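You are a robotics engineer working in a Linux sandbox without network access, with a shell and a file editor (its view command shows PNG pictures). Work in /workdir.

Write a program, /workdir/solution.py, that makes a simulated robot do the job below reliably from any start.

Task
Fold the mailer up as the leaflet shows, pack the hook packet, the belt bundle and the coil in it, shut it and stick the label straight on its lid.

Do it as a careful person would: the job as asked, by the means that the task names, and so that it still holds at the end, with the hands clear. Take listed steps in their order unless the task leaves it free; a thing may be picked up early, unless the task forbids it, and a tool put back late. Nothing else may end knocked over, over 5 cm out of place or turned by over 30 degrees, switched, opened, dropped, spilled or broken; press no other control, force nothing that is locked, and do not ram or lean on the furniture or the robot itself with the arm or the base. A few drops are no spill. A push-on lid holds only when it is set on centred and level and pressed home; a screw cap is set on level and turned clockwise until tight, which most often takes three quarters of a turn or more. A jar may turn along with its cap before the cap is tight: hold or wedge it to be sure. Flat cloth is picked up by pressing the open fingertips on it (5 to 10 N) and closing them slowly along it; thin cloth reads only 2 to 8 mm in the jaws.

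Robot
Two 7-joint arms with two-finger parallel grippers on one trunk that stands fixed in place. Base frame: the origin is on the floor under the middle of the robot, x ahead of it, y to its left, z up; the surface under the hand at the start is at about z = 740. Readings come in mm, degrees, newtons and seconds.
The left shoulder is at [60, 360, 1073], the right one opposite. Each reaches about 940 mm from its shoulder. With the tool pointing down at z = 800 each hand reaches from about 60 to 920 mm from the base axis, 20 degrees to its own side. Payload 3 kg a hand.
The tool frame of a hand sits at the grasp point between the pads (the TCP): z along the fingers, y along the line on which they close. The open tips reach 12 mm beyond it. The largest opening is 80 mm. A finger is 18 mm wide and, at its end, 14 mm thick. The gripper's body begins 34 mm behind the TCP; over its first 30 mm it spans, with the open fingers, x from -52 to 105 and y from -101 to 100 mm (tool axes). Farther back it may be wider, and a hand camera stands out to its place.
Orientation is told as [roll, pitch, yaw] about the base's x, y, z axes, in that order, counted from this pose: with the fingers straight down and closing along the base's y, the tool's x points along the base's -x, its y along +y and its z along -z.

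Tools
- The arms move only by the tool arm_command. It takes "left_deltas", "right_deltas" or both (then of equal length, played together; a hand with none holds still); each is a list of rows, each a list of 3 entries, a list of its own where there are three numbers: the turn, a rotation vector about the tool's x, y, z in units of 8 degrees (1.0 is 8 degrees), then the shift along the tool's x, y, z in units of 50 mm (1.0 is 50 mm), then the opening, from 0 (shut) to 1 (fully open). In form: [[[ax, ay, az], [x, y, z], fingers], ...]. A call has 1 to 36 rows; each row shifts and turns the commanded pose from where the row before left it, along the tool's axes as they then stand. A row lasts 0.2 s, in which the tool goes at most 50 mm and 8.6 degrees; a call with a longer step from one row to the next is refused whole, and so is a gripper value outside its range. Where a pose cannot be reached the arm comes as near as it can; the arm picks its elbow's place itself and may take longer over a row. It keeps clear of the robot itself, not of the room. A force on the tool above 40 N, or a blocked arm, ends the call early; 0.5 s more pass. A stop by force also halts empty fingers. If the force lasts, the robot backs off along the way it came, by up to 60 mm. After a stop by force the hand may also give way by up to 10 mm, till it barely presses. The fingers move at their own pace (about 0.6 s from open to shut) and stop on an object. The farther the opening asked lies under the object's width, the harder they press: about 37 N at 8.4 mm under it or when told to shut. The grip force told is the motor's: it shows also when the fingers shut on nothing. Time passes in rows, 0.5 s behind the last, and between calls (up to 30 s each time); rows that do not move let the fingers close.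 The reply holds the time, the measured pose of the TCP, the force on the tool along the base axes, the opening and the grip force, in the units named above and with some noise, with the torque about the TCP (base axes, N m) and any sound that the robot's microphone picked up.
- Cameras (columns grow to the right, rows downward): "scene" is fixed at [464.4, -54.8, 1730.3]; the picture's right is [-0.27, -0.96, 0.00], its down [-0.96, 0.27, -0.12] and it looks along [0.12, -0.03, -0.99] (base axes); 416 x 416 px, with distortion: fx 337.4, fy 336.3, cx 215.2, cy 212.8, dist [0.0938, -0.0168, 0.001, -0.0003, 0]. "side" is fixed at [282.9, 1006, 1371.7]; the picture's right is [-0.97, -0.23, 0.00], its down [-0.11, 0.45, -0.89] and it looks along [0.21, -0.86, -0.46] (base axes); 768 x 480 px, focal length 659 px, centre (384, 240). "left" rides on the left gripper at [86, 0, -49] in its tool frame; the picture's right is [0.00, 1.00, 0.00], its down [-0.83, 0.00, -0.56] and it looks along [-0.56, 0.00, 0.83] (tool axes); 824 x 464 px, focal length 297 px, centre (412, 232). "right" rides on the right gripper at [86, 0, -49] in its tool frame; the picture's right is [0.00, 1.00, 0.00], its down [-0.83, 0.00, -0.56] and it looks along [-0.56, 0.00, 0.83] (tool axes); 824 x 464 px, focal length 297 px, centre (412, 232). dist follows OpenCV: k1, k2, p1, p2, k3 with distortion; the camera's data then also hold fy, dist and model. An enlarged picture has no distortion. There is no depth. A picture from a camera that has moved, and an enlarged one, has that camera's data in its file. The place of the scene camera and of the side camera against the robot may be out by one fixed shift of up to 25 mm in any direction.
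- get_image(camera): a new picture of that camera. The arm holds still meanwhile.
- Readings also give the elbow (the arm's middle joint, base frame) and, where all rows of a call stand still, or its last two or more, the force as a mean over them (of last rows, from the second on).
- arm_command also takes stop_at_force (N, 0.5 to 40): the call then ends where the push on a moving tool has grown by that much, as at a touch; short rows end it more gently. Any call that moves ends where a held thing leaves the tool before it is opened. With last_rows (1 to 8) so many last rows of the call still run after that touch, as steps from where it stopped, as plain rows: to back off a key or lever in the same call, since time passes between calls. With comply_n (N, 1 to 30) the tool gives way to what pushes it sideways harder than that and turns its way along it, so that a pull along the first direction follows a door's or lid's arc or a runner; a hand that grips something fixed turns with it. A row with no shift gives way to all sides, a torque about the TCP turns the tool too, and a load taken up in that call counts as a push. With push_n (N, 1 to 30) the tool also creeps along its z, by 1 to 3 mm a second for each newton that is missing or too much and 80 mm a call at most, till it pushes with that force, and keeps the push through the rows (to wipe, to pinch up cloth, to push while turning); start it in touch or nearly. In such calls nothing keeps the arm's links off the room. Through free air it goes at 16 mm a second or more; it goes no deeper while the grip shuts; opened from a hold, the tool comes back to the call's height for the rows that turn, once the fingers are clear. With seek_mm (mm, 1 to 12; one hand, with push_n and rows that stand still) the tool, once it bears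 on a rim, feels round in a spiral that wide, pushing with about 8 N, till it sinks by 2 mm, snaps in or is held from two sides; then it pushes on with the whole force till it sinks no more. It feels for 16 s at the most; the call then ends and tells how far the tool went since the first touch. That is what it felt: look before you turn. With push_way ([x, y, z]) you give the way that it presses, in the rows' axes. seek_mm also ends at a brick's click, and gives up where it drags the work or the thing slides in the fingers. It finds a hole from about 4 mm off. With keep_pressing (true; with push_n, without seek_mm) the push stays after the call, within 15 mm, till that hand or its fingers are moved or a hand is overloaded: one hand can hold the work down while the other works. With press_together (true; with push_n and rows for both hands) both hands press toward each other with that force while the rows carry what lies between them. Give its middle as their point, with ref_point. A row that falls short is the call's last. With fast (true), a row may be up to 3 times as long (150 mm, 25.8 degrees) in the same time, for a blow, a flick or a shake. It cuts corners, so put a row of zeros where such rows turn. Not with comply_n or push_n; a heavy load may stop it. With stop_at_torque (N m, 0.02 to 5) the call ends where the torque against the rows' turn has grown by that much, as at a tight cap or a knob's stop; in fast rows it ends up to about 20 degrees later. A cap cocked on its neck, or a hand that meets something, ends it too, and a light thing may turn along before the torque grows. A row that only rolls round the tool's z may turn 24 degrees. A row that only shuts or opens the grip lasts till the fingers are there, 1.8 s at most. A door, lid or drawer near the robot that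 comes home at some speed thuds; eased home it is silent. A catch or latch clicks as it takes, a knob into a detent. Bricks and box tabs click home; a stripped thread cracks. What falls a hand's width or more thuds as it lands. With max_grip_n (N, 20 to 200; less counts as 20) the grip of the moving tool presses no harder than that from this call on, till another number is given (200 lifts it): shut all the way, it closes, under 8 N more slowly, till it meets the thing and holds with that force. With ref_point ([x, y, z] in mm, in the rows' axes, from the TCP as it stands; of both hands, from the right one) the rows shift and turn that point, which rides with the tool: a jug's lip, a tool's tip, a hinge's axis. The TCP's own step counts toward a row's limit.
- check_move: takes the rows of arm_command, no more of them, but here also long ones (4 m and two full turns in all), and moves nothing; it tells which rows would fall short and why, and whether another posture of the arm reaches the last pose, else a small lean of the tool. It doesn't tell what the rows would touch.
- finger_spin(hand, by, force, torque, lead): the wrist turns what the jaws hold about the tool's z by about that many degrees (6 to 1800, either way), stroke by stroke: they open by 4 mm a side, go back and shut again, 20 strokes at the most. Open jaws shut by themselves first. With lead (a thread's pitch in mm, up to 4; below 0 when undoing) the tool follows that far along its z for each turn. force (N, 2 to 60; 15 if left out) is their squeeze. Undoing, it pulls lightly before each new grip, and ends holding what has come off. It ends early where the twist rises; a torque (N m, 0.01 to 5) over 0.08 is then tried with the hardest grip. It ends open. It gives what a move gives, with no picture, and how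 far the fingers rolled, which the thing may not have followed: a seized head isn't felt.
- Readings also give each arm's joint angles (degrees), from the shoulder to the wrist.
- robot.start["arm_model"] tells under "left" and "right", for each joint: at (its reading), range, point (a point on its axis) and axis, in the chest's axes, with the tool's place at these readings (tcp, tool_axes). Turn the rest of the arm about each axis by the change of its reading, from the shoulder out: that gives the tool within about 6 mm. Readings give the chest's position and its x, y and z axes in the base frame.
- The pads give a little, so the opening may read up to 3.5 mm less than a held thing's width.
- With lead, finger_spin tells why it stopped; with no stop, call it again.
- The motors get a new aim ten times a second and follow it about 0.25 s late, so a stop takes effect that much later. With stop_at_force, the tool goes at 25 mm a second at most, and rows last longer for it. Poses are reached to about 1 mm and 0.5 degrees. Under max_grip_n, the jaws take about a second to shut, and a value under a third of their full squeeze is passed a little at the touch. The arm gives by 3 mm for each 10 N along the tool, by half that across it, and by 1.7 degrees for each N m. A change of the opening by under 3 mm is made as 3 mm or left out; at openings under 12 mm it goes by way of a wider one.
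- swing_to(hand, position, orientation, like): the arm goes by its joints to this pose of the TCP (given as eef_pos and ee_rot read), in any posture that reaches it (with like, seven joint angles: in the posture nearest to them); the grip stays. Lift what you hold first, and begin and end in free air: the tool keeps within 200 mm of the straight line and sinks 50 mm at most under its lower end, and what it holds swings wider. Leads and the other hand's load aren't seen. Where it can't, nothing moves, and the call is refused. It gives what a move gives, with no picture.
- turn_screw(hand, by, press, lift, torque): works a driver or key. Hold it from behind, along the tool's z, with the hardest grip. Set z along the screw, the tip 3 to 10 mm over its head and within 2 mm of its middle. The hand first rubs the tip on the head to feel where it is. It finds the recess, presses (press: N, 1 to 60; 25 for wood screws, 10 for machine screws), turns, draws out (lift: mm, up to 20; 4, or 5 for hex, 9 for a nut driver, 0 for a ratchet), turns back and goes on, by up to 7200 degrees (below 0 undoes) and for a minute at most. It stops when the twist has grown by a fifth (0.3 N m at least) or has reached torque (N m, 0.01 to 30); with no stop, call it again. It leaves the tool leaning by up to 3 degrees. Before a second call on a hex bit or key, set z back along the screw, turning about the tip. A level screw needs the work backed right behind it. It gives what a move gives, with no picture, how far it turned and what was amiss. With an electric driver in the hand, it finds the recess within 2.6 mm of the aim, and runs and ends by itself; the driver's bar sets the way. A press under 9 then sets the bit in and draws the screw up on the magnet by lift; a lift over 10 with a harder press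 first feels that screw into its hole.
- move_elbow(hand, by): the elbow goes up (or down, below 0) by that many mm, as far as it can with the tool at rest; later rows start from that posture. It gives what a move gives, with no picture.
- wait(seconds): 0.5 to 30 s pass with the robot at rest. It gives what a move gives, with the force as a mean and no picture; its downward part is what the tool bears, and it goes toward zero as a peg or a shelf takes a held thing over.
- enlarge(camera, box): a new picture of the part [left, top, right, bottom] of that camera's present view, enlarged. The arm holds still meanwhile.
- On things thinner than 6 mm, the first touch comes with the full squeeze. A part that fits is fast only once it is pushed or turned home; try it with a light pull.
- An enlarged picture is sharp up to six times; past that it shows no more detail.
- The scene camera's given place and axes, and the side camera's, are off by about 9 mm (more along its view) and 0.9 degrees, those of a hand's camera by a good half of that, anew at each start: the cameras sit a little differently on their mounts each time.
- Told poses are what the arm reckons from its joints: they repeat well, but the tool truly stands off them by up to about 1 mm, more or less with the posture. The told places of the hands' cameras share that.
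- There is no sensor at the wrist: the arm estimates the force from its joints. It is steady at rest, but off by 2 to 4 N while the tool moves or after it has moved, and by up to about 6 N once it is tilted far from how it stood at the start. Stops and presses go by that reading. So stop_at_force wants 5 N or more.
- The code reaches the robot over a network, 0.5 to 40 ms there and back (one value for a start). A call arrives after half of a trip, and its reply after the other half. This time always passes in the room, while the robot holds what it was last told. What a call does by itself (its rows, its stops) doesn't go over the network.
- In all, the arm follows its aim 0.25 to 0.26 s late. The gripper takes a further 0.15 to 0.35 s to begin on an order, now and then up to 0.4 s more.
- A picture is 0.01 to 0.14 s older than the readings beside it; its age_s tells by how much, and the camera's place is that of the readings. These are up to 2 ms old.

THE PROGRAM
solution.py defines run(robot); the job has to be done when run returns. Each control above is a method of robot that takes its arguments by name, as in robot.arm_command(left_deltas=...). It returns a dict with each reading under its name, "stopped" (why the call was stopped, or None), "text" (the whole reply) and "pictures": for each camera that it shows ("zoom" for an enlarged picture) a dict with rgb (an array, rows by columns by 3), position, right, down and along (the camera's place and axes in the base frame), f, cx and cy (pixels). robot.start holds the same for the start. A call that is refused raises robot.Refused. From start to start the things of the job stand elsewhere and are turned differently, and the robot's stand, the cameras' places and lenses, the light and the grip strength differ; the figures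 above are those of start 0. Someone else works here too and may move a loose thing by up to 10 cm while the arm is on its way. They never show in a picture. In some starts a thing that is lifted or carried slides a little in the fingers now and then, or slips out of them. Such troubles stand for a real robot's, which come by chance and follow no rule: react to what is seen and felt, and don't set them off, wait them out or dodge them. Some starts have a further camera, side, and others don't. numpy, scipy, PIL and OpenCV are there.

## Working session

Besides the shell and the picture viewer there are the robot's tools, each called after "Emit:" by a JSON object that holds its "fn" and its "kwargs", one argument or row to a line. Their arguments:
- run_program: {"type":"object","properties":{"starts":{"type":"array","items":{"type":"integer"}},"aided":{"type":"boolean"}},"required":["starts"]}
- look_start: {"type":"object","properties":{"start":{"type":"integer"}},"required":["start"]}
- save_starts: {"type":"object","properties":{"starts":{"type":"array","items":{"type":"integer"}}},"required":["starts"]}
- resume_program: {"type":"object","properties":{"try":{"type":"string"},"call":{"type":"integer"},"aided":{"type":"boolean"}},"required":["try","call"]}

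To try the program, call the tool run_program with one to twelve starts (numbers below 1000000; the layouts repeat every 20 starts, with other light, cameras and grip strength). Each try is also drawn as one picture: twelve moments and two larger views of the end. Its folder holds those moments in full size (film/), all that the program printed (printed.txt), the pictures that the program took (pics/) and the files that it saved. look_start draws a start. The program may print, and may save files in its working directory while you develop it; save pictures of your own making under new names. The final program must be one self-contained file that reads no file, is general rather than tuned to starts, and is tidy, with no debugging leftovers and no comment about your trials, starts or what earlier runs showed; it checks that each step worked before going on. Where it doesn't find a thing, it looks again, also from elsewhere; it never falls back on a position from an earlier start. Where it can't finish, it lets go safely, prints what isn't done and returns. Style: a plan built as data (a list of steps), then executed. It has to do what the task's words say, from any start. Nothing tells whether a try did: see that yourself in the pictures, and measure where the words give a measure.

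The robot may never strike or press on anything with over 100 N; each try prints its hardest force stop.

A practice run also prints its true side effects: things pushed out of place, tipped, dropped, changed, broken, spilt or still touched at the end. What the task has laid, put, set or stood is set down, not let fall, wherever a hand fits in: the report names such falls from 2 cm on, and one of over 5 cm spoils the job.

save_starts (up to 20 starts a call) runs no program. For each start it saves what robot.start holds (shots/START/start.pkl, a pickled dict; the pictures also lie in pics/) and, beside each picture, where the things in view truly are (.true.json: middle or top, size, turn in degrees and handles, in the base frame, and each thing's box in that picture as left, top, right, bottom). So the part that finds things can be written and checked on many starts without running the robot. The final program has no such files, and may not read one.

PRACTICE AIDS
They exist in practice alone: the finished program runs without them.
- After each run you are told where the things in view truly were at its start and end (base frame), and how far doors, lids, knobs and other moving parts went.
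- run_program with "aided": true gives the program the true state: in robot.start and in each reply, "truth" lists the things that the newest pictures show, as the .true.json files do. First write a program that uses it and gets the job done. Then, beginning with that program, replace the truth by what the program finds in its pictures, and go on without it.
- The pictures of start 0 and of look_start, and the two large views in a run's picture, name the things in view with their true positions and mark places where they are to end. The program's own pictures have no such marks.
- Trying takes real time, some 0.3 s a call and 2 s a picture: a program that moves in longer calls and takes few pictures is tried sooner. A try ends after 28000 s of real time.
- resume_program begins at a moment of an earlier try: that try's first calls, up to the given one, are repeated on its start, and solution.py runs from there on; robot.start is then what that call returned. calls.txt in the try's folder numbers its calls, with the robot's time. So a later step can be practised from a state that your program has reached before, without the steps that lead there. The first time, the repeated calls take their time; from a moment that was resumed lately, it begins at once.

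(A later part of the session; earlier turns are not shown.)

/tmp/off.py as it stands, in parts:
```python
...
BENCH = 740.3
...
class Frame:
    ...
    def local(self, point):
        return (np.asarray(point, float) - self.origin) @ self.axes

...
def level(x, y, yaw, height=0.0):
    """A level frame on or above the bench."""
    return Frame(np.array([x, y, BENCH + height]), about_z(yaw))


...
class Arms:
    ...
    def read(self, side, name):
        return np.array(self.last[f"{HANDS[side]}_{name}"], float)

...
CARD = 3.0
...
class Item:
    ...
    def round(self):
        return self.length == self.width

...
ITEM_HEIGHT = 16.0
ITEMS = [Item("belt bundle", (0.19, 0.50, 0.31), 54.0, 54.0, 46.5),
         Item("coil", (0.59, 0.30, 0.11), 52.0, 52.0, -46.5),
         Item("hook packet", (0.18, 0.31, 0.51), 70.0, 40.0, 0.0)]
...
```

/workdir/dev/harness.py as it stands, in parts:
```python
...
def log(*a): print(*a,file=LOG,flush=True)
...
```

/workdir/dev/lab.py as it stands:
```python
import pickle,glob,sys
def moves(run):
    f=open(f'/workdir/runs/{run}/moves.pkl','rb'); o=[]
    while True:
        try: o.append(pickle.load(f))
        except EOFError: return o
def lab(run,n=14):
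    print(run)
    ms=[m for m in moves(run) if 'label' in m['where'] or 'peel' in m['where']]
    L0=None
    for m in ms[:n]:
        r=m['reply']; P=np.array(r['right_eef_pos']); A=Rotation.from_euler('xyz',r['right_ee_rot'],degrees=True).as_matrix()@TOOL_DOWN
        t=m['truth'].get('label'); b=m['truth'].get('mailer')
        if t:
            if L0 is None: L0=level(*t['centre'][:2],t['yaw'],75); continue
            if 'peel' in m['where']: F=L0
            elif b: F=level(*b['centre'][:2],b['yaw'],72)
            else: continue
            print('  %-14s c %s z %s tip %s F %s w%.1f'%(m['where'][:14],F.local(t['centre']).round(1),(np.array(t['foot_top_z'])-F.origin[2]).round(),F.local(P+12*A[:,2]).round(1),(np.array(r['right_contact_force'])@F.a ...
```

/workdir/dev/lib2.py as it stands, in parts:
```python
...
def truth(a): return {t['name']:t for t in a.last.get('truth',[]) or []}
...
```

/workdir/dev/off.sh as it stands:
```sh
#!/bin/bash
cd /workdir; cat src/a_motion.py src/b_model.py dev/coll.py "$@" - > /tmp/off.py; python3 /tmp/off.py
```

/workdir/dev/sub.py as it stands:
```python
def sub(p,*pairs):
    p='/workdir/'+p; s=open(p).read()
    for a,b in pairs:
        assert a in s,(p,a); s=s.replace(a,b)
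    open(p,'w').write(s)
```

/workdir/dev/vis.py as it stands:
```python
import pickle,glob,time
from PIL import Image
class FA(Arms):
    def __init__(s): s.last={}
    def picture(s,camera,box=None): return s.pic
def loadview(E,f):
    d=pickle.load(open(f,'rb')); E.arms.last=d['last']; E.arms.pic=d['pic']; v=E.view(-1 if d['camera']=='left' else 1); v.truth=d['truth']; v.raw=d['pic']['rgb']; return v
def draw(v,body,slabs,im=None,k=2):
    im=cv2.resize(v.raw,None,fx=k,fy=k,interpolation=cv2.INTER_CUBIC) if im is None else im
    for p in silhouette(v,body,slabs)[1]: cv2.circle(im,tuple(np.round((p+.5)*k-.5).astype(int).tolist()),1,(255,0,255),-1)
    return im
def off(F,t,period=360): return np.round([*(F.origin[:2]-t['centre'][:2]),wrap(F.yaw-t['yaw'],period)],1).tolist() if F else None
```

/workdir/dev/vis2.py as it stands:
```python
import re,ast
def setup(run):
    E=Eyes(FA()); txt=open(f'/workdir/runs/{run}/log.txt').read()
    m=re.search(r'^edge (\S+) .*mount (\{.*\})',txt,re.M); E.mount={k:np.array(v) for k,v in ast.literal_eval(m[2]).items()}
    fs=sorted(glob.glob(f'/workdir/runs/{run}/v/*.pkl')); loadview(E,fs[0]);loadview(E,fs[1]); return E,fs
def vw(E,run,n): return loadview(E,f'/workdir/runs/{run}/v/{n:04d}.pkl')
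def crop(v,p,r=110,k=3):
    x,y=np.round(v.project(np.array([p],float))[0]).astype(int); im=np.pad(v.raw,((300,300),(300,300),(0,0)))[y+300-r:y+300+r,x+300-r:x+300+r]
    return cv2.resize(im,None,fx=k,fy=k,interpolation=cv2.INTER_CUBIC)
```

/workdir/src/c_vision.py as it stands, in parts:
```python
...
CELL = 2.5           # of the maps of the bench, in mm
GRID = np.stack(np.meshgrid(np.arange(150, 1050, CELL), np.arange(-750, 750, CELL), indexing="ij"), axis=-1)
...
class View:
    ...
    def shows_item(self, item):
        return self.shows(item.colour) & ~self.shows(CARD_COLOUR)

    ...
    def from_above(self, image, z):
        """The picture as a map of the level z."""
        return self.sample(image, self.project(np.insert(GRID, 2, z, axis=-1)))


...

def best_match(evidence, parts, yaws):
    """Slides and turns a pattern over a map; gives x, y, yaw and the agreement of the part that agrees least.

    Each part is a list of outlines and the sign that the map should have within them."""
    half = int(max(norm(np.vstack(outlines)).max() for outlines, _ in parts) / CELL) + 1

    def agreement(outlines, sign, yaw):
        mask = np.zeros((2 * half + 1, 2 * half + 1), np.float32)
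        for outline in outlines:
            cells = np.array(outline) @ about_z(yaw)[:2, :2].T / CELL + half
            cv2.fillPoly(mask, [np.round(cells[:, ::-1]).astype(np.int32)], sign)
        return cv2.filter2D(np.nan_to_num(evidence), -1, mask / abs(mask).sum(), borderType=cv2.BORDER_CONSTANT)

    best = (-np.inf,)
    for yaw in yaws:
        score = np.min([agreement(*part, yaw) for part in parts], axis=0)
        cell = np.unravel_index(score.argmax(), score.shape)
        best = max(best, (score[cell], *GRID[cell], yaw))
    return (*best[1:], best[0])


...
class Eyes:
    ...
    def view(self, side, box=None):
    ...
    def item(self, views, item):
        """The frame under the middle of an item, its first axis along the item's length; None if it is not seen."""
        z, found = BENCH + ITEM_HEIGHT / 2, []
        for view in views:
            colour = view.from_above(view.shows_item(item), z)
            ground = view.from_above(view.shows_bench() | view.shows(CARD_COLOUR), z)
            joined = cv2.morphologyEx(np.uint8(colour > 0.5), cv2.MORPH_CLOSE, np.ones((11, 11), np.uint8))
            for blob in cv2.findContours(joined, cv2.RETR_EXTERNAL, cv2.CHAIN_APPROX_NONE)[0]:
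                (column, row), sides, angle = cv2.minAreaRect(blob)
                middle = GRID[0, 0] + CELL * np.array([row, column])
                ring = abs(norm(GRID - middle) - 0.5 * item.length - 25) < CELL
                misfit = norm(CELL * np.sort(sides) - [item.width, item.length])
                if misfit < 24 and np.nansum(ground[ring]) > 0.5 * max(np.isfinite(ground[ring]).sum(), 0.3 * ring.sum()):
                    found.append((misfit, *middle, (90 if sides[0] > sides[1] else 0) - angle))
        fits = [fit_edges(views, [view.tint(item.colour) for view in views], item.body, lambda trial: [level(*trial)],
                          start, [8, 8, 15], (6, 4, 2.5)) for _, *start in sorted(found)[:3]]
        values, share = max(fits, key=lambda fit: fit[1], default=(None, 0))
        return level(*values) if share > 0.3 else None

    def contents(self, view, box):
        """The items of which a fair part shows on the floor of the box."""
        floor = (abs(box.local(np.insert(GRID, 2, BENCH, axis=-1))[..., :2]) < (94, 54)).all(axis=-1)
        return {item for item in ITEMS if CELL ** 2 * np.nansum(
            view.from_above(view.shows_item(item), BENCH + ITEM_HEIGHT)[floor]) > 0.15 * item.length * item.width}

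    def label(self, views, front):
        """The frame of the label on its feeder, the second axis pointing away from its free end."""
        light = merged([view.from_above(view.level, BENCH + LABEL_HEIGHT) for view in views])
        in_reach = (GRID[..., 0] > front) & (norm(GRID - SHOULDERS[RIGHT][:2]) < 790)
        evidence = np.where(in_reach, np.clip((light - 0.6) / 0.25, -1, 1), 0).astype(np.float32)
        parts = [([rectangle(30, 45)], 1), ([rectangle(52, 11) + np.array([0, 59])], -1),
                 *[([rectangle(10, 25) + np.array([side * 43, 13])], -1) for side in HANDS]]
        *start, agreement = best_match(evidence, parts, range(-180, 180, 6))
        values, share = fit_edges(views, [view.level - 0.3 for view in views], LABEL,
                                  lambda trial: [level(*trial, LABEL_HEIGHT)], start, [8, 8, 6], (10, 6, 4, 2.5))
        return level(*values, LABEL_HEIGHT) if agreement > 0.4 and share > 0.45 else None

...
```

View /workdir/dev/t.png

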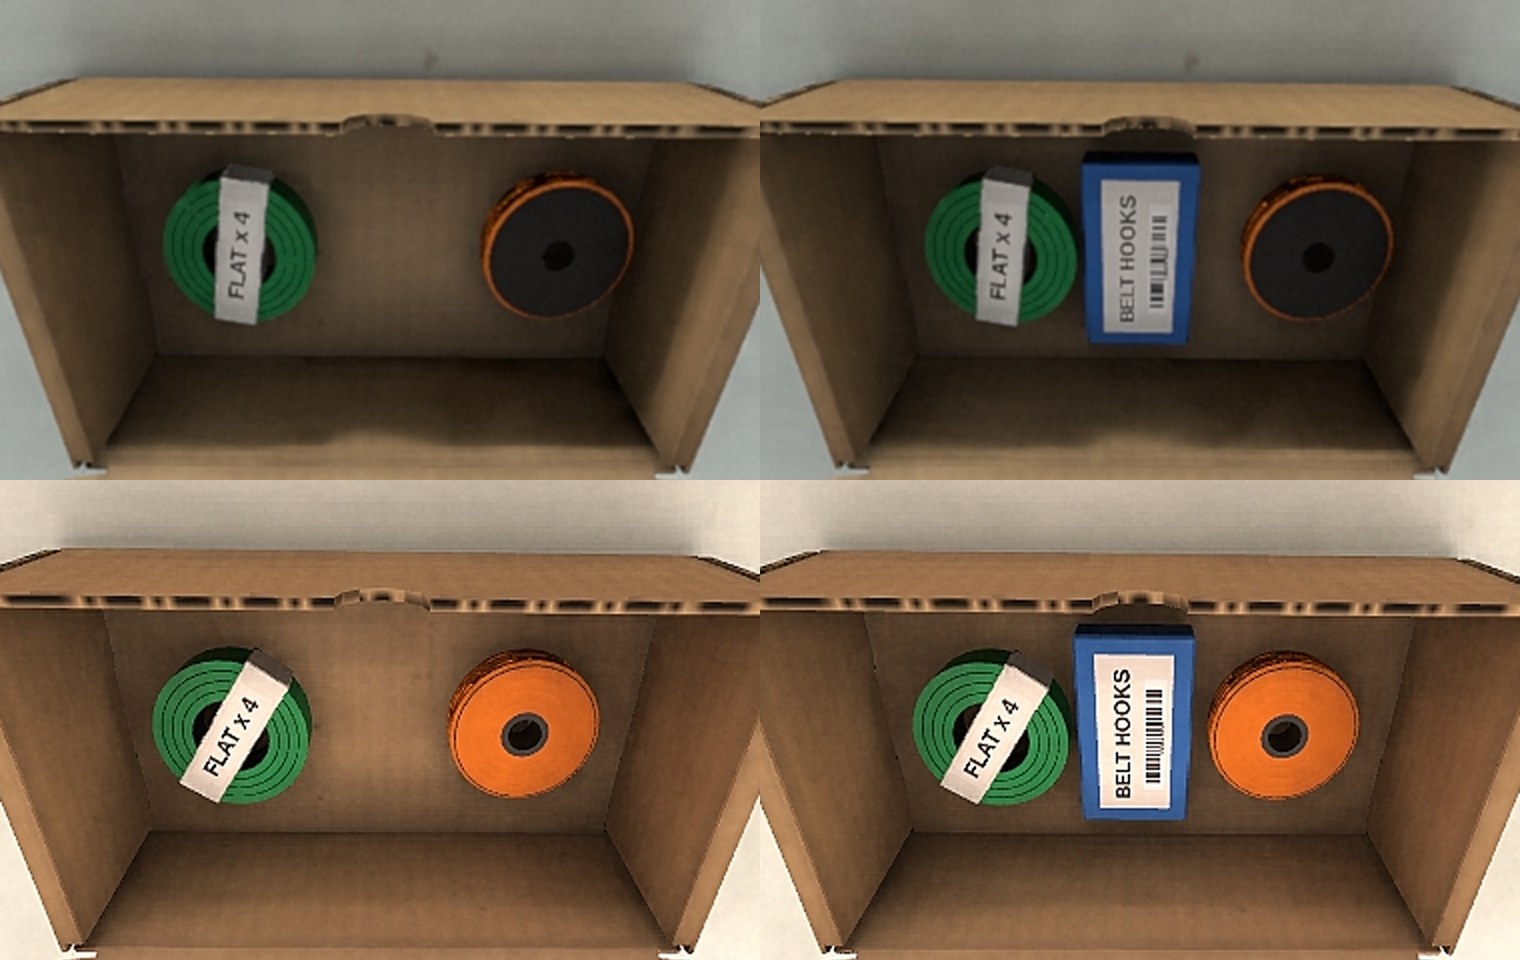

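```bash
cd /workdir; grep -h -B1 "wait:.*shut_lid" runs/08[346]_*/log.txt | grep -v "wait:\|^--" | sed -E 's/J\[[^]]*\] ?//g; s/.* (R\[[^]]*\]) w[0-9.]+ (m[0-9]+)?.*t[0-9]+ (li=[0-9]+)?.*/\1\2 \3/' | tr '\n' ';'; echo; dev/off.sh src/c_vision.py dev/vis.py dev/vis2.py <<'E'
import os
for d in sorted(glob.glob('/workdir/runs/086_start*'))+sorted(glob.glob('/workdir/runs/084_start[25]*')):
    run=os.path.basename(d); E,fs=setup(run); txt=open(d+'/log.txt').read()
    ns=[int(n)+1 for n in re.findall(r'^ *(\d+) .*look_inside',txt,re.M)]; o=[]
    for n in ns:
        v=vw(E,run,n); b=v.truth['mailer']; B=level(*b['centre'][:2],b['yaw'])
        it=[i for i in ITEMS if i.name in v.truth and abs(B.local(v.truth[i.name]['centre'])[0])<90]
        if it: F=E.item([v],it[-1]); o.append(it[-1].name[:4]+str(F and (B.local(F.origin)-B.local(v.truth[it[-1].name]['centre']))[:2].round().astype(int)))
    print(run,*o)
E
```

```text
R[-1,-6,30]m7 li=87;R[0,-2,6]m3 li=92;R[-1,-1,11]m4 li=92;R[0,0,8]m3 li=91;R[-1,-1,6]m3 li=92;R[-3,-5,21]m7 li=86;R[2,-1,5]m3 li=91;R[-2,1,19]m8 li=86;R[0,-1,9]m3 li=92;R[0,-2,8]m3 li=92;R[-2,-1,8]m3 li=91;R[-4,-3,13]m3 li=92;R[-1,-3,9]m3 li=91;R[-2,-2,10]m3 li=92;R[-2,-3,10]m3 li=92;R[0,1,9]m3 li=91;R[-2,-2,12]m3 li=91;R[-1,0,10]m3 li=92;R[-2,0,9]m3 li=92;R[-2,-1,8]m3 li=92;R[0,-2,11]m3 li=91;R[-4,-4,32]m12 li=81;R[1,-2,10]m3 li=91;R[-2,-3,12]m3 li=91;R[-4,0,14]m3 li=91;R[-1,0,7]m3 li=92;R[-2,-1,11]m3 li=92;R[-1,-2,6]m3 li=91;R[-5,-6,37]m12 li=81;R[-1,-1,8]m3 li=91;
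086_start60 belt[ 1 -1] coil[ 0 -3] hook[0 3]
086_start61 belt[2 4] coil[-1  1] hook[1 5]
086_start62 belt[4 2] coil[1 0] hook[1 3]
086_start64 belt[5 4] coil[1 0] hook[2 5]
086_start66 belt[-1  2] coilNone hook[-2  6]
086_start67 belt[3 5] coil[-3  2] hook[0 5]
086_start71 belt[3 2] coilNone hook[1 4]
086_start72 belt[1 3] coil[-1  1] hook[-1  5]
086_start74 belt[3 6] coil[-1  5] coil[0 5] hook[0 6]
086_start76 belt[657 548] coil[-4  3] hook[-1  4]
086_start78 belt[2 1] coil[0 0] hook[0 4]
086_start79 belt[4 5] coilNone coilNone coilNone coilNone coilNone
084_start23 belt[1 3] coil[-1  2] hook[0 5]
084_start25 belt[3 2] coil[0 0] hook[0 4]
084_start29 belt[2 3] coil[0 2] hook[2 7]
084_start50 belt[3 5] coilNone hook[0 6]
084_start53 belt[3 2] coil[0 1] hook[-1  4]
084_start57 belt[2 1] coil[-1  1] hook[0 4]
```

```bash
cd /workdir; grep -B1 "wait:.*shut_lid" runs/08[346]_*/log.txt | grep " m[7-9] \| m1[0-9] " | cut -c1-22 | tr '\n' ' '; echo; python3 - <<'E'
exec(open('/workdir/dev/sub.py').read())
s=open('src/c_vision.py').read()
a=s.index('    def contents'); b=s.index('    def label(self')
s=s[:a]+'''    def contents(self, view, box):
        """The items of which a fair part shows on the floor of the box, each with the frame under its middle."""
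        floor, found = (abs(box.local(np.insert(GRID, 2, BENCH, axis=-1))[..., :2]) < (97, 54)).all(axis=-1), {}
        for item in ITEMS:
            colour = floor & (view.from_above(view.shows_item(item), BENCH + CARD + ITEM_HEIGHT / 2) > 0.5)
            blob = max(blobs(colour), key=cv2.contourArea, default=None)
            if blob is not None and cv2.contourArea(cv2.convexHull(blob)) * CELL ** 2 > 0.35 * item.length * item.width:
                found[item] = level(*GRID[0, 0] + CELL * np.flip(cv2.minAreaRect(blob)[0]), box.yaw + 90)
        return found

'''+s[b:]
open('src/c_vision.py','w').write(s)
sub('src/c_vision.py',
('''            joined = cv2.morphologyEx(np.uint8(colour > 0.5), cv2.MORPH_CLOSE, np.ones((11, 11), np.uint8))
            for blob in cv2.findContours(joined, cv2.RETR_EXTERNAL, cv2.CHAIN_APPROX_NONE)[0]:
''','''            for blob in blobs(colour > 0.5):
'''),
('def best_match(','''def blobs(mask):
    """The outlines of the patches of a map, with gaps such as a printed band closed."""
    joined = cv2.morphologyEx(np.uint8(mask), cv2.MORPH_CLOSE, np.ones((11, 11), np.uint8))
    return cv2.findContours(joined, cv2.RETR_EXTERNAL, cv2.CHAIN_APPROX_NONE)[0]


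def best_match('''))
E
cat > /tmp/b.py <<'E'
import os
for d in sorted(glob.glob('/workdir/runs/08[46]_start*')):
    run=os.path.basename(d); E,fs=setup(run); txt=open(d+'/log.txt').read()
    ns=[int(n)+1 for n in re.findall(r'^ *(\d+) .*look_inside',txt,re.M)]; o=[]
    for n in ns[:4]:
        v=vw(E,run,n); b=v.truth['mailer']; B=level(*b['centre'][:2],b['yaw'])
        it=[i for i in ITEMS if i.name in v.truth and abs(B.local(v.truth[i.name]['centre'])[0])<90]
        C=E.contents(v,B)
        if set(C)!=set(it): o.append('MISMATCH %d %s'%(n,[i.name for i in set(C)^set(it)]))
        if n==ns[-1]: o+=[i.name[:4]+str((B.local(F.origin)-B.local(v.truth[i.name]['centre']))[:2].round().astype(int)) for i,F in C.items() if i in it]
    print(run,*o)
E
dev/off.sh src/c_vision.py dev/vis.py dev/vis2.py < /tmp/b.py
```

```text
runs/083_start25/log.t runs/083_start40/log.t runs/083_start48/log.t runs/086_start62/log.t runs/086_start76/log.t 
084_start23 belt[2 3] coil[-2  2] hook[0 3]
084_start25 belt[3 1] coil[0 0] hook[0 2]
084_start29 belt[3 5] coil[-1  2] hook[3 5]
084_start35 belt[1 6] coil[0 4] hook[-1  5]
084_start39 belt[2 4] coil[-3  2] hook[-1  3]
084_start40 belt[3 3] coil[0 0] hook[2 2]
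084_start44
084_start47 belt[1 4] coil[-2  2] hook[-1  4]
084_start48 belt[1 4] coil[-3  2] hook[-1  3]
084_start50 belt[2 5] coil[-2  0] hook[1 3]
084_start53 belt[1 3] coil[-2  0] hook[0 2]
084_start57 belt[2 3] coil[-2  2] hook[1 2]
086_start60 belt[3 1] coil[ 0 -2] hook[1 0]
086_start61 belt[1 3] coil[0 1] hook[2 1]
086_start62 belt[3 2] coil[0 0] hook[2 2]
086_start64 belt[4 3] coil[1 1] hook[3 2]
086_start66 belt[-1  4] coil[-2  1] hook[-3  3]
086_start67 belt[2 4] coil[-2  3] hook[1 4]
086_start71 belt[3 3] coil[-5  5] hook[1 4]
086_start72 belt[2 2] coil[-2  2] hook[-1  2]
086_start74 belt[2 6] coil[-1  4] hook[0 4]
086_start76 belt[1 2] coil[-2 -4] hook[0 2]
086_start78 belt[1 3] coil[0 1] hook[1 2]
086_start79
```

```bash
cd /workdir; sed -i 's/BENCH + CARD + ITEM_HEIGHT \/ 2) > 0.5)/BENCH + CARD + ITEM_HEIGHT) > 0.5)/' src/c_vision.py; dev/L 086_start62 15 50 230 | sed -E 's/J\[[^]]*\] ?//g' | grep -v "^   J" | sed -n '13,36p' | cut -c1-200; echo; dev/L 086_start66 15 30 230 | sed -E 's/J\[[^]]*\] ?//g' | grep -B5 -A8 '^!!' | cut -c1-200; dev/off.sh dev/lab.py <<'E'
for run in ('086_start62','086_start60'):
  last=None
  for m in moves(run):
    T=m['truth']
    if 'belt bundle' not in T or 'mailer' not in T: continue
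    b=T['mailer']; F=level(*b['centre'][:2],b['yaw']); p=F.local(T['belt bundle']['centre'])[:2]
    if abs(p[0])<90 and (last is None or abs(p[0]-last)>1.6): print(run,m['where'],p.round(1),b['centre'],b['yaw']); last=p[0]
E
```

```text
324 804.0 tuck_flap:1554/shut_lid L[-2,-1,2] w40.3 >461,-11,741 y-90 t0 
325 807.2 tuck_flap:1555/shut_lid L[-1,0,2] w79.9 >461,-11,741 y-90 t0 fl=128
326 812.3 tuck_flap:1557/shut_lid R[-1,1,3] w33.7 >462,-11,741 y-90 t0 li=63
327 816.5 tuck_flap:1558/shut_lid R[2,1,3] w78.4 >451,-14,741 y-92 t0 li=66 fl=106
FLAPCHECK 102 share 0.95
329 820.5 shut_lid:1575 R[-4,-4,32] w78.1 m12 >450,-14,741 y-92 t0 li=81 fl=98
330 831.0 wait:338/shut_lid R[-2,-6,34] w78.4 >451,-14,741 y-92 t0 Rw=98
331 832.4 shut_lid:1577 R[-1,0,0] w78.4 >450,-14,741 y-92 t0 Rw=95
332 834.7 views:896/look L[-2,1,1] w79.9 R[0,1,-1] w78.4 >450,-14,741 y-92 t0 
LOOK True [0.73] 3.3s at [447.5, -15.4, -92.4] off [-2.5, -1.4, -0.4] tilt 0 | li 90/80 fl 90/98 | true fr=89 ba=90 li=80 fl=98 Lw=94 Lfe=90 Lbe=90 Lo=90 Lt=85 Li=94 Rw=95 Rfe=90 Rbe=90 Ro=90 Rt=83 Ri
== 16 stick the label on
335 837.8  R[0,0,0] w78.4 >450,-14,741 y-92 t0 
336 839.8 stick_label:1668 L[-2,0,2] w79.9 >450,-14,741 y-92 t0 
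337 842.1 views:896/seen_from R[-1,0,-1] w78.4 >450,-14,741 y-92 t0 
339 850.2 peel_label:1622/stick_label R[-1,1,1] w46.2 >450,-14,741 y-92 t0 
340 855.6 peel_label:1623/stick_label R[0,1,-2] w46.2 >450,-14,741 y-92 t0 
341 858.9 peel_label:1625/stick_label R[-1,1,0] w16.3 >450,-14,741 y-92 t0 
342 861.8 peel_label:1626/stick_label R[-1,0,0] w0.4 >450,-14,741 y-92 t0 
343 865.2 peel_label:1627/stick_label R[-2,2,0] w0.4 >450,-14,741 y-92 t0 
345 873.0 stick_label:1670 R[0,0,0] w0.4 >450,-14,741 y-92 t0 
346 875.3 hover:923/stick_label R[-1,1,-1] w0.4 >450,-14,741 y-92 t0 
LOOK True [0.87] 0.5s at [447.2, -17.8, -92.6] off [-2.8, -3.8, -0.6] tilt 0 |  | true fr=89 ba=90 li=80 fl=98 Lw=94 Lfe=90 Lbe=90 Lo=90 Lt=85 Li=94 Rw=95 Rfe=90 Rbe=90 Ro=90 Rt=83 Ri=96
348 883.1 lay_label:1648/stick_label R[0,0,2] w0.4 >454,-15,741 y-92 t0 li=89 fl=91
349 884.4 bear_down:319/lay_label R[0,1,2] w0.4 >454,-15,741 y-92 t0 li=90 fl=89

322 805.5 leave:335/catch_flap L[-1,0,0] w40.2 >459,-11,741 y-90 t0 
323 806.5 tuck_flap:1554/shut_lid L[-1,-1,-2] w40.2 m191 >459,-11,741 y-90 t0  stopped in row 1 (right hand): the held thing left the tool
324 809.2 tuck_flap:1554/shut_lid L[0,-1,-1] w40.2 m95 R[0,1,-1] w33.2 >459,-11,741 y-90 t0 ba=91 stopped in row 7 (right hand): the held thing left the tool
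325 811.4 tuck_flap:1554/shut_lid L[1,-2,-2] w40.2 m8 R[0,0,-1] w33.2 >459,-11,741 y-90 t0  stopped in row 7 (right hand): the held thing left the tool
326 813.2 tuck_flap:1554/shut_lid L[0,-1,0] w40.2 R[0,-1,0] w33.0 >459,-11,741 y-90 t0  stopped in row 4 (right hand): the held thing left the tool
!! Trouble at 'shut the lid': stopped in row 4 (right hand): the held thing left the tool
327 815.0 let_go:947 L[0,-1,0] w70.2 >459,-11,741 y-90 t0 
328 816.5 let_go:949 L[0,0,0] w70.2 >459,-11,741 y-90 t0 
329 818.2 let_go:947 R[-1,0,0] w63.2 >459,-11,741 y-90 t0 fl=108
330 820.1 let_go:949 R[-1,-1,-2] w63.0 >459,-11,741 y-90 t0 li=-7 fl=76
331 823.3 views:896/look L[1,0,-1] w80.0 R[0,1,0] w80.0 >459,-11,741 y-90 t0 
LOOK True [0.85] 3.3s at [459.6, -11.0, -90.1] off [0.6, -0.0, -0.1] tilt 0 | li -6/-7 fl 77/76 | true fr=90 ba=91 li=-7 fl=76 Lw=92 Lfe=90 Lbe=90 Lo=90 Lt=85 Li=95 Rw=94 Rfe=90 Rbe=90 Ro=90 Rt=83 Ri=
   J [[137, 24, -127, 138, 39, 61, -102], [-87, 60, 109, 137, -47, 68, -40]]
334 826.5  L[1,-2,-1] w80.0 >459,-11,741 y-90 t0 
086_start62 hover:923/pack [29. -0.] [509.0, 181.0, 741.0] -90.0
086_start62 pack:1178 [38. -0.] [509.0, 181.0, 741.0] -90.0
086_start62 pack:1179 [50. -0.] [509.0, 181.0, 741.0] -90.0
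086_start62 pack:1181 [56. -0.] [509.0, 180.0, 741.0] -90.0
086_start62 tuck_flap:1558/shut_lid [60.1 -0.9] [451.0, -14.0, 741.0] -92.0
086_start62 wait:338/shut_lid [58.  0.] [451.0, -14.0, 741.0] -92.0
086_start62 lay_label:1653/stick_label [60.   0.1] [458.0, -14.0, 741.0] -92.0
086_start60 hover:923/pack [27.  2.] [480.0, 31.0, 741.0] -90.0
086_start60 pack:1178 [36.  2.] [480.0, 31.0, 741.0] -90.0
086_start60 pack:1179 [48.  2.] [480.0, 31.0, 741.0] -90.0
086_start60 pack:1181 [53.  2.] [481.0, 30.0, 741.0] -90.0
086_start60 tuck_flap:1558/shut_lid [55.9  4. ] [451.0, -14.0, 741.0] -92.0
086_start60 lay_label:1653/stick_label [57.9  4. ] [449.0, -12.0, 741.0] -92.0
```

```bash
cd /workdir; dev/off.sh dev/lab.py <<'E'
import os
o={}
for d in sorted(glob.glob('/workdir/runs/086_start*')):
  run=os.path.basename(d); ms=moves(run)
  for i,m in enumerate(ms):
    if m['where'].startswith('pack:1181'):
        for name in ('belt bundle','coil'):
            r=[]
            for k in ms[i-1:i+2]:
                T=k['truth']; b=T['mailer']; F=level(*b['centre'][:2],b['yaw']); t=T[name]; r.append('%.0f/t%d/z%d'%(F.local(t['centre'])[0],t['tilt'],t['foot_top_z'][0]-743))
            if ('belt' in name)==(abs(ms[i-1]['reply']['left_width']-60)<1.0): o.setdefault(name,[]).append(' '.join(r))
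for k,v in o.items(): print(k,' | '.join(v))
E
dev/L 086_start67 3 62 200 | sed -E 's/J\[[^]]*\] ?//g' | grep -v "^   J\|let_go\|views:" | cut -c1-150;  sed -n '/^def lift_front/,/^def wing_way/p' src/e_steps.py
```

```text
belt bundle 48/t0/z0 53/t0/z0 53/t0/z0 | 49/t0/z0 54/t0/z0 54/t0/z0 | 50/t0/z0 56/t0/z0 56/t0/z0 | 50/t0/z0 53/t0/z0 53/t0/z0 | 49/t0/z0 52/t0/z0 52/t0/z0 | 47/t0/z0 49/t0/z0 49/t0/z0 | 51/t0/z0 52/t0/z0 52/t0/z0 | 47/t0/z0 53/t0/z0 53/t0/z0 | 47/t0/z0 51/t0/z0 51/t0/z0 | 47/t0/z0 52/t0/z0 52/t0/z0 | 47/t0/z0 52/t0/z0 52/t0/z0 | 48/t0/z0 52/t0/z0 52/t0/z0
coil -46/t0/z0 -51/t0/z0 -51/t0/z0 | -47/t0/z0 -53/t0/z0 -53/t0/z0 | -46/t0/z0 -51/t0/z0 -51/t0/z0 | -47/t0/z0 -52/t0/z0 -52/t0/z0 | -48/t0/z0 -53/t0/z0 -53/t0/z0 | -48/t0/z0 -53/t0/z0 -53/t0/z0 | -47/t0/z0 -51/t0/z0 -51/t0/z0 | -48/t0/z0 -53/t0/z0 -53/t0/z0 | -46/t0/z0 -51/t0/z0 -51/t0/z0 | -47/t0/z0 -53/t0/z0 -53/t0/z0 | -47/t0/z0 -53/t0/z0 -53/t0/z0
== 3 fold the front wall up
 78 198.7  L[-1,-1,-1] w80.0 >481,1,742 y-89 t0 
 79 200.9  R[0,0,3] w79.7 >481,1,742 y-89 t0 
 80 205.5 lift_front:1222/fold_front L[-1,1,0] w0.0 R[-1,2,2] w79.7 >481,1,742 y-89 t0 
 81 206.7 lift_front:1223/fold_front R[-2,1,1] w79.7 >482,1,742 y-89 t0 
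 82 211.2 lift_front:1225/fold_front L[-1,0,1] w0.0 >482,0,742 y-89 t0 
 83 215.8 lift_front:1225/fold_front L[3,0,3] w0.0 >481,0,742 y-89 t0 
 84 220.3 lift_front:1225/fold_front L[3,1,2] w0.0 m2 >482,-1,742 y-89 t0 
 85 222.3 lift_front:1228/fold_front R[0,0,-1] w79.7 >481,-3,742 y-89 t0 
 86 225.7 lift_front:1230/fold_front L[0,2,4] w0.0 R[0,2,-2] w79.7 >483,-5,742 y-89 t0 
 87 227.4 lift_front:1231/fold_front R[-2,-1,2] w79.7 >483,-5,742 y-89 t0 
 88 233.0 lift_front:1232/fold_front R[2,1,-2] w0.0 >483,-5,742 y-89 t0 
 89 236.7 lift_front:1233/fold_front L[1,0,0] w0.0 >484,-4,742 y-89 t0 
!! Trouble at 'fold the front wall up': there is no card in the fingers
LOOK True [0.84] 1.1s at [484.1, -3.0, -89.0] off [0.1, 1.0, -0.0] tilt 0 |  | true 
 97 252.1  L[-1,0,0] w80.0 >484,-4,742 y-89 t0 
 98 252.8  R[1,1,-1] w80.0 >484,-4,742 y-89 t0 
 99 256.8 slide_blank:1062/fold_front L[0,0,0] w0.0 R[-1,1,1] w0.0 >484,-4,742 y-89 t0 
102 260.1 slide_blank:1066/fold_front L[2,0,0] w0.0 R[-3,-1,3] w0.0 >484,-4,742 y-89 t0 
103 262.0 slide_blank:1070/fold_front L[1,0,-1] w0.0 R[1,0,2] w0.0 >481,-1,742 y-89 t0 
104 263.8 slide_blank:1072/fold_front L[0,-1,-1] w0.0 R[1,1,0] w0.0 >481,-1,742 y-89 t0 
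LOOK True [0.88] 1.3s at [480.2, 0.0, -89.0] off [-0.8, 1.0, -0.0] tilt 0 |  | true 
108 268.2  L[0,-1,-1] w80.0 >481,-1,742 y-89 t0 
109 269.0  R[0,-1,1] w80.0 >481,-1,742 y-89 t0 
110 273.6 lift_front:1222/fold_front L[1,0,2] w0.0 R[1,1,1] w80.0 >481,-1,742 y-89 t0 
111 274.7 lift_front:1223/fold_front R[0,1,2] w80.0 >481,-1,741 y-89 t0 
112 279.3 lift_front:1225/fold_front L[5,2,0] w0.0 m4 >479,-1,742 y-89 t0 
113 281.2 lift_front:1228/fold_front R[-2,0,-2] w80.0 >482,0,742 y-89 t0 
114 284.6 lift_front:1230/fold_front L[-1,-1,0] w0.0 R[0,1,-2] w80.0 >483,0,742 y-89 t0 
115 286.4 lift_front:1231/fold_front R[-2,1,-1] w80.0 >483,0,742 y-89 t0 
116 291.9 lift_front:1232/fold_front R[1,-1,-1] w0.0 >483,0,742 y-89 t0 
117 295.7 lift_front:1233/fold_front L[0,0,-1] w0.0 >483,0,742 y-89 t0 
!! Trouble at 'fold the front wall up': there is no card in the fingers
LOOK True [0.88] 0.6s at [482.6, 1.2, -89.0] off [-0.4, 1.2, -0.0] tilt 0 |  | true 
125 310.7  L[-1,-1,1] w80.0 >483,0,742 y-89 t0 
126 311.4  R[-3,-1,3] w80.0 >483,0,742 y-89 t0 
127 316.0 lift_front:1222/fold_front L[0,0,-1] w0.0 R[-1,2,2] w80.0 >483,0,742 y-89 t0 
128 317.1 lift_front:1223/fold_front R[-1,0,1] w80.0 >483,0,742 y-89 t0 
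129 321.7 lift_front:1225/fold_front L[1,1,0] w0.0 >483,0,742 y-89 t0 
130 326.2 lift_front:1225/fold_front L[3,2,2] w0.0 m2 >482,-1,742 y-89 t0 
131 330.8 lift_front:1225/fold_front L[4,-1,2] w0.0 m2 >482,-2,742 y-89 t0 
132 332.7 lift_front:1228/fold_front R[-1,0,2] w80.0 >482,-3,742 y-88 t0 
133 336.1 lift_front:1230/fold_front L[1,-1,-1] w0.0 m2 R[1,0,-1] w80.0 >483,-5,742 y-89 t0 
134 337.8 lift_front:1231/fold_front R[-2,0,0] w80.0 >484,-5,742 y-89 t0 
135 343.4 lift_front:1232/fold_front R[1,2,0] w0.0 >484,-5,742 y-89 t0 
136 347.1 lift_front:1233/fold_front L[0,-1,-1] w0.0 m2 >484,-5,742 y-89 t0 
137 348.1 lift_front:1233/fold_front L[0,0,-1] w0.0 m2 >484,-5,742 y-89 t0 
138 349.1 lift_front:1233/fold_front L[0,0,-1] w0.0 >484,-5,742 y-89 t0 
def lift_front(job):
    """Gets the flat front wall into the right hand.

    A finger reaches down past the overhanging edge and lifts it while the left hand backs the blank's far end;
    the hand then leans until the edge rests on that finger, and shuts."""
    arms, frame, place = job.arms, job.mailer.frame, job.flat_place

    def stop(frame, slack, z, rows=1):
        return frame.way((-106 - max(slack, 0), 222 + slack, z), tool(-90, 12, -90), 0, at=(9, 0, TIP), rows=rows)

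    def lip(frame, slack, z, lean, depth, gap=OPEN, rows=1):
        spot = (FRONT_PINCH.spot[0], -122 - slack, z)
        return finger_way(frame, NEAR, spot, tool(0, lean, -90), gap, depth, rows)

    arms.travel({LEFT: [stop(frame, 8, z) for z in (130, 6)], RIGHT: [lip(frame, 6, z, 10, 6) for z in (130, 12)]})
    arms.work({RIGHT: [lip(frame, 5, 0, 10, 6), lip(frame, 0, 0, 10, 6)]})
    for low in (0.6, 0.0, -0.6):
        arms.work({LEFT: [stop(frame, 6, low, 5), stop(frame, 0, low, 4), stop(frame, -7.5, low, 10), Way()]})
        if (arms.give(LEFT) - arms.give(RIGHT)) @ frame.axes[:, 1] > 2.8:
            break
    arms.work({RIGHT: [lip(frame, -1, 50, 20, 6, rows=7)]})
    job.mailer.frame = place
    arms.work({LEFT: [stop(place, -7.5, low, 14)], RIGHT: [lip(place, -1, 50, 48, 6)]})
    arms.work({RIGHT: [lip(place, -1, 50, 48, 20, rows=6)]})
    arms.work({RIGHT: [lip(place, -1, 58, 48, 20, gap, 3) for gap in closing(OPEN)] + [Way(rows=4)]})
    arms.travel({LEFT: [stop(place, 15, 5), stop(place, 15, 150), place.way((-260, 120, 220), tool(-130))]})
    arms.check_grip(RIGHT)


def fold_front(job):
    """Folds the front wall well over, so that it springs back to nearly upright."""
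    arms, place = job.arms, job.flat_place
    if job.mailer.angle("front") > 28:
        arms.take(RIGHT, FRONT_PINCH.way(job.mailer.frame, {"front": max(job.mailer.angle("front"), 48)}, 58))
    elif at_edge(job):
        lift_front(job)
    else:
        return slide_blank(job)
    job.mailer.frame = place
    job.expect({"front": 77})
    arms.work({RIGHT: [FRONT_PINCH.way(place, {"front": angle}, rows=3) for angle in (60, 75, 90, 105, 118, 128)]})
    arms.wait(9)
    arms.work({RIGHT: [FRONT_PINCH.way(place, {"front": angle}, rows=2) for angle in (110, 95, 80)]})
    arms.leave(RIGHT, 40)


def wing_way(frame, back, lid, wing=0, gap=0, rows=3):
```

```bash
cd /workdir; wc -l src/*.py
```

```text
  343 src/a_motion.py
  169 src/b_model.py
  332 src/c_vision.py
  357 src/d_job.py
  488 src/e_steps.py
   81 src/f_plan.py
 1770 total
```

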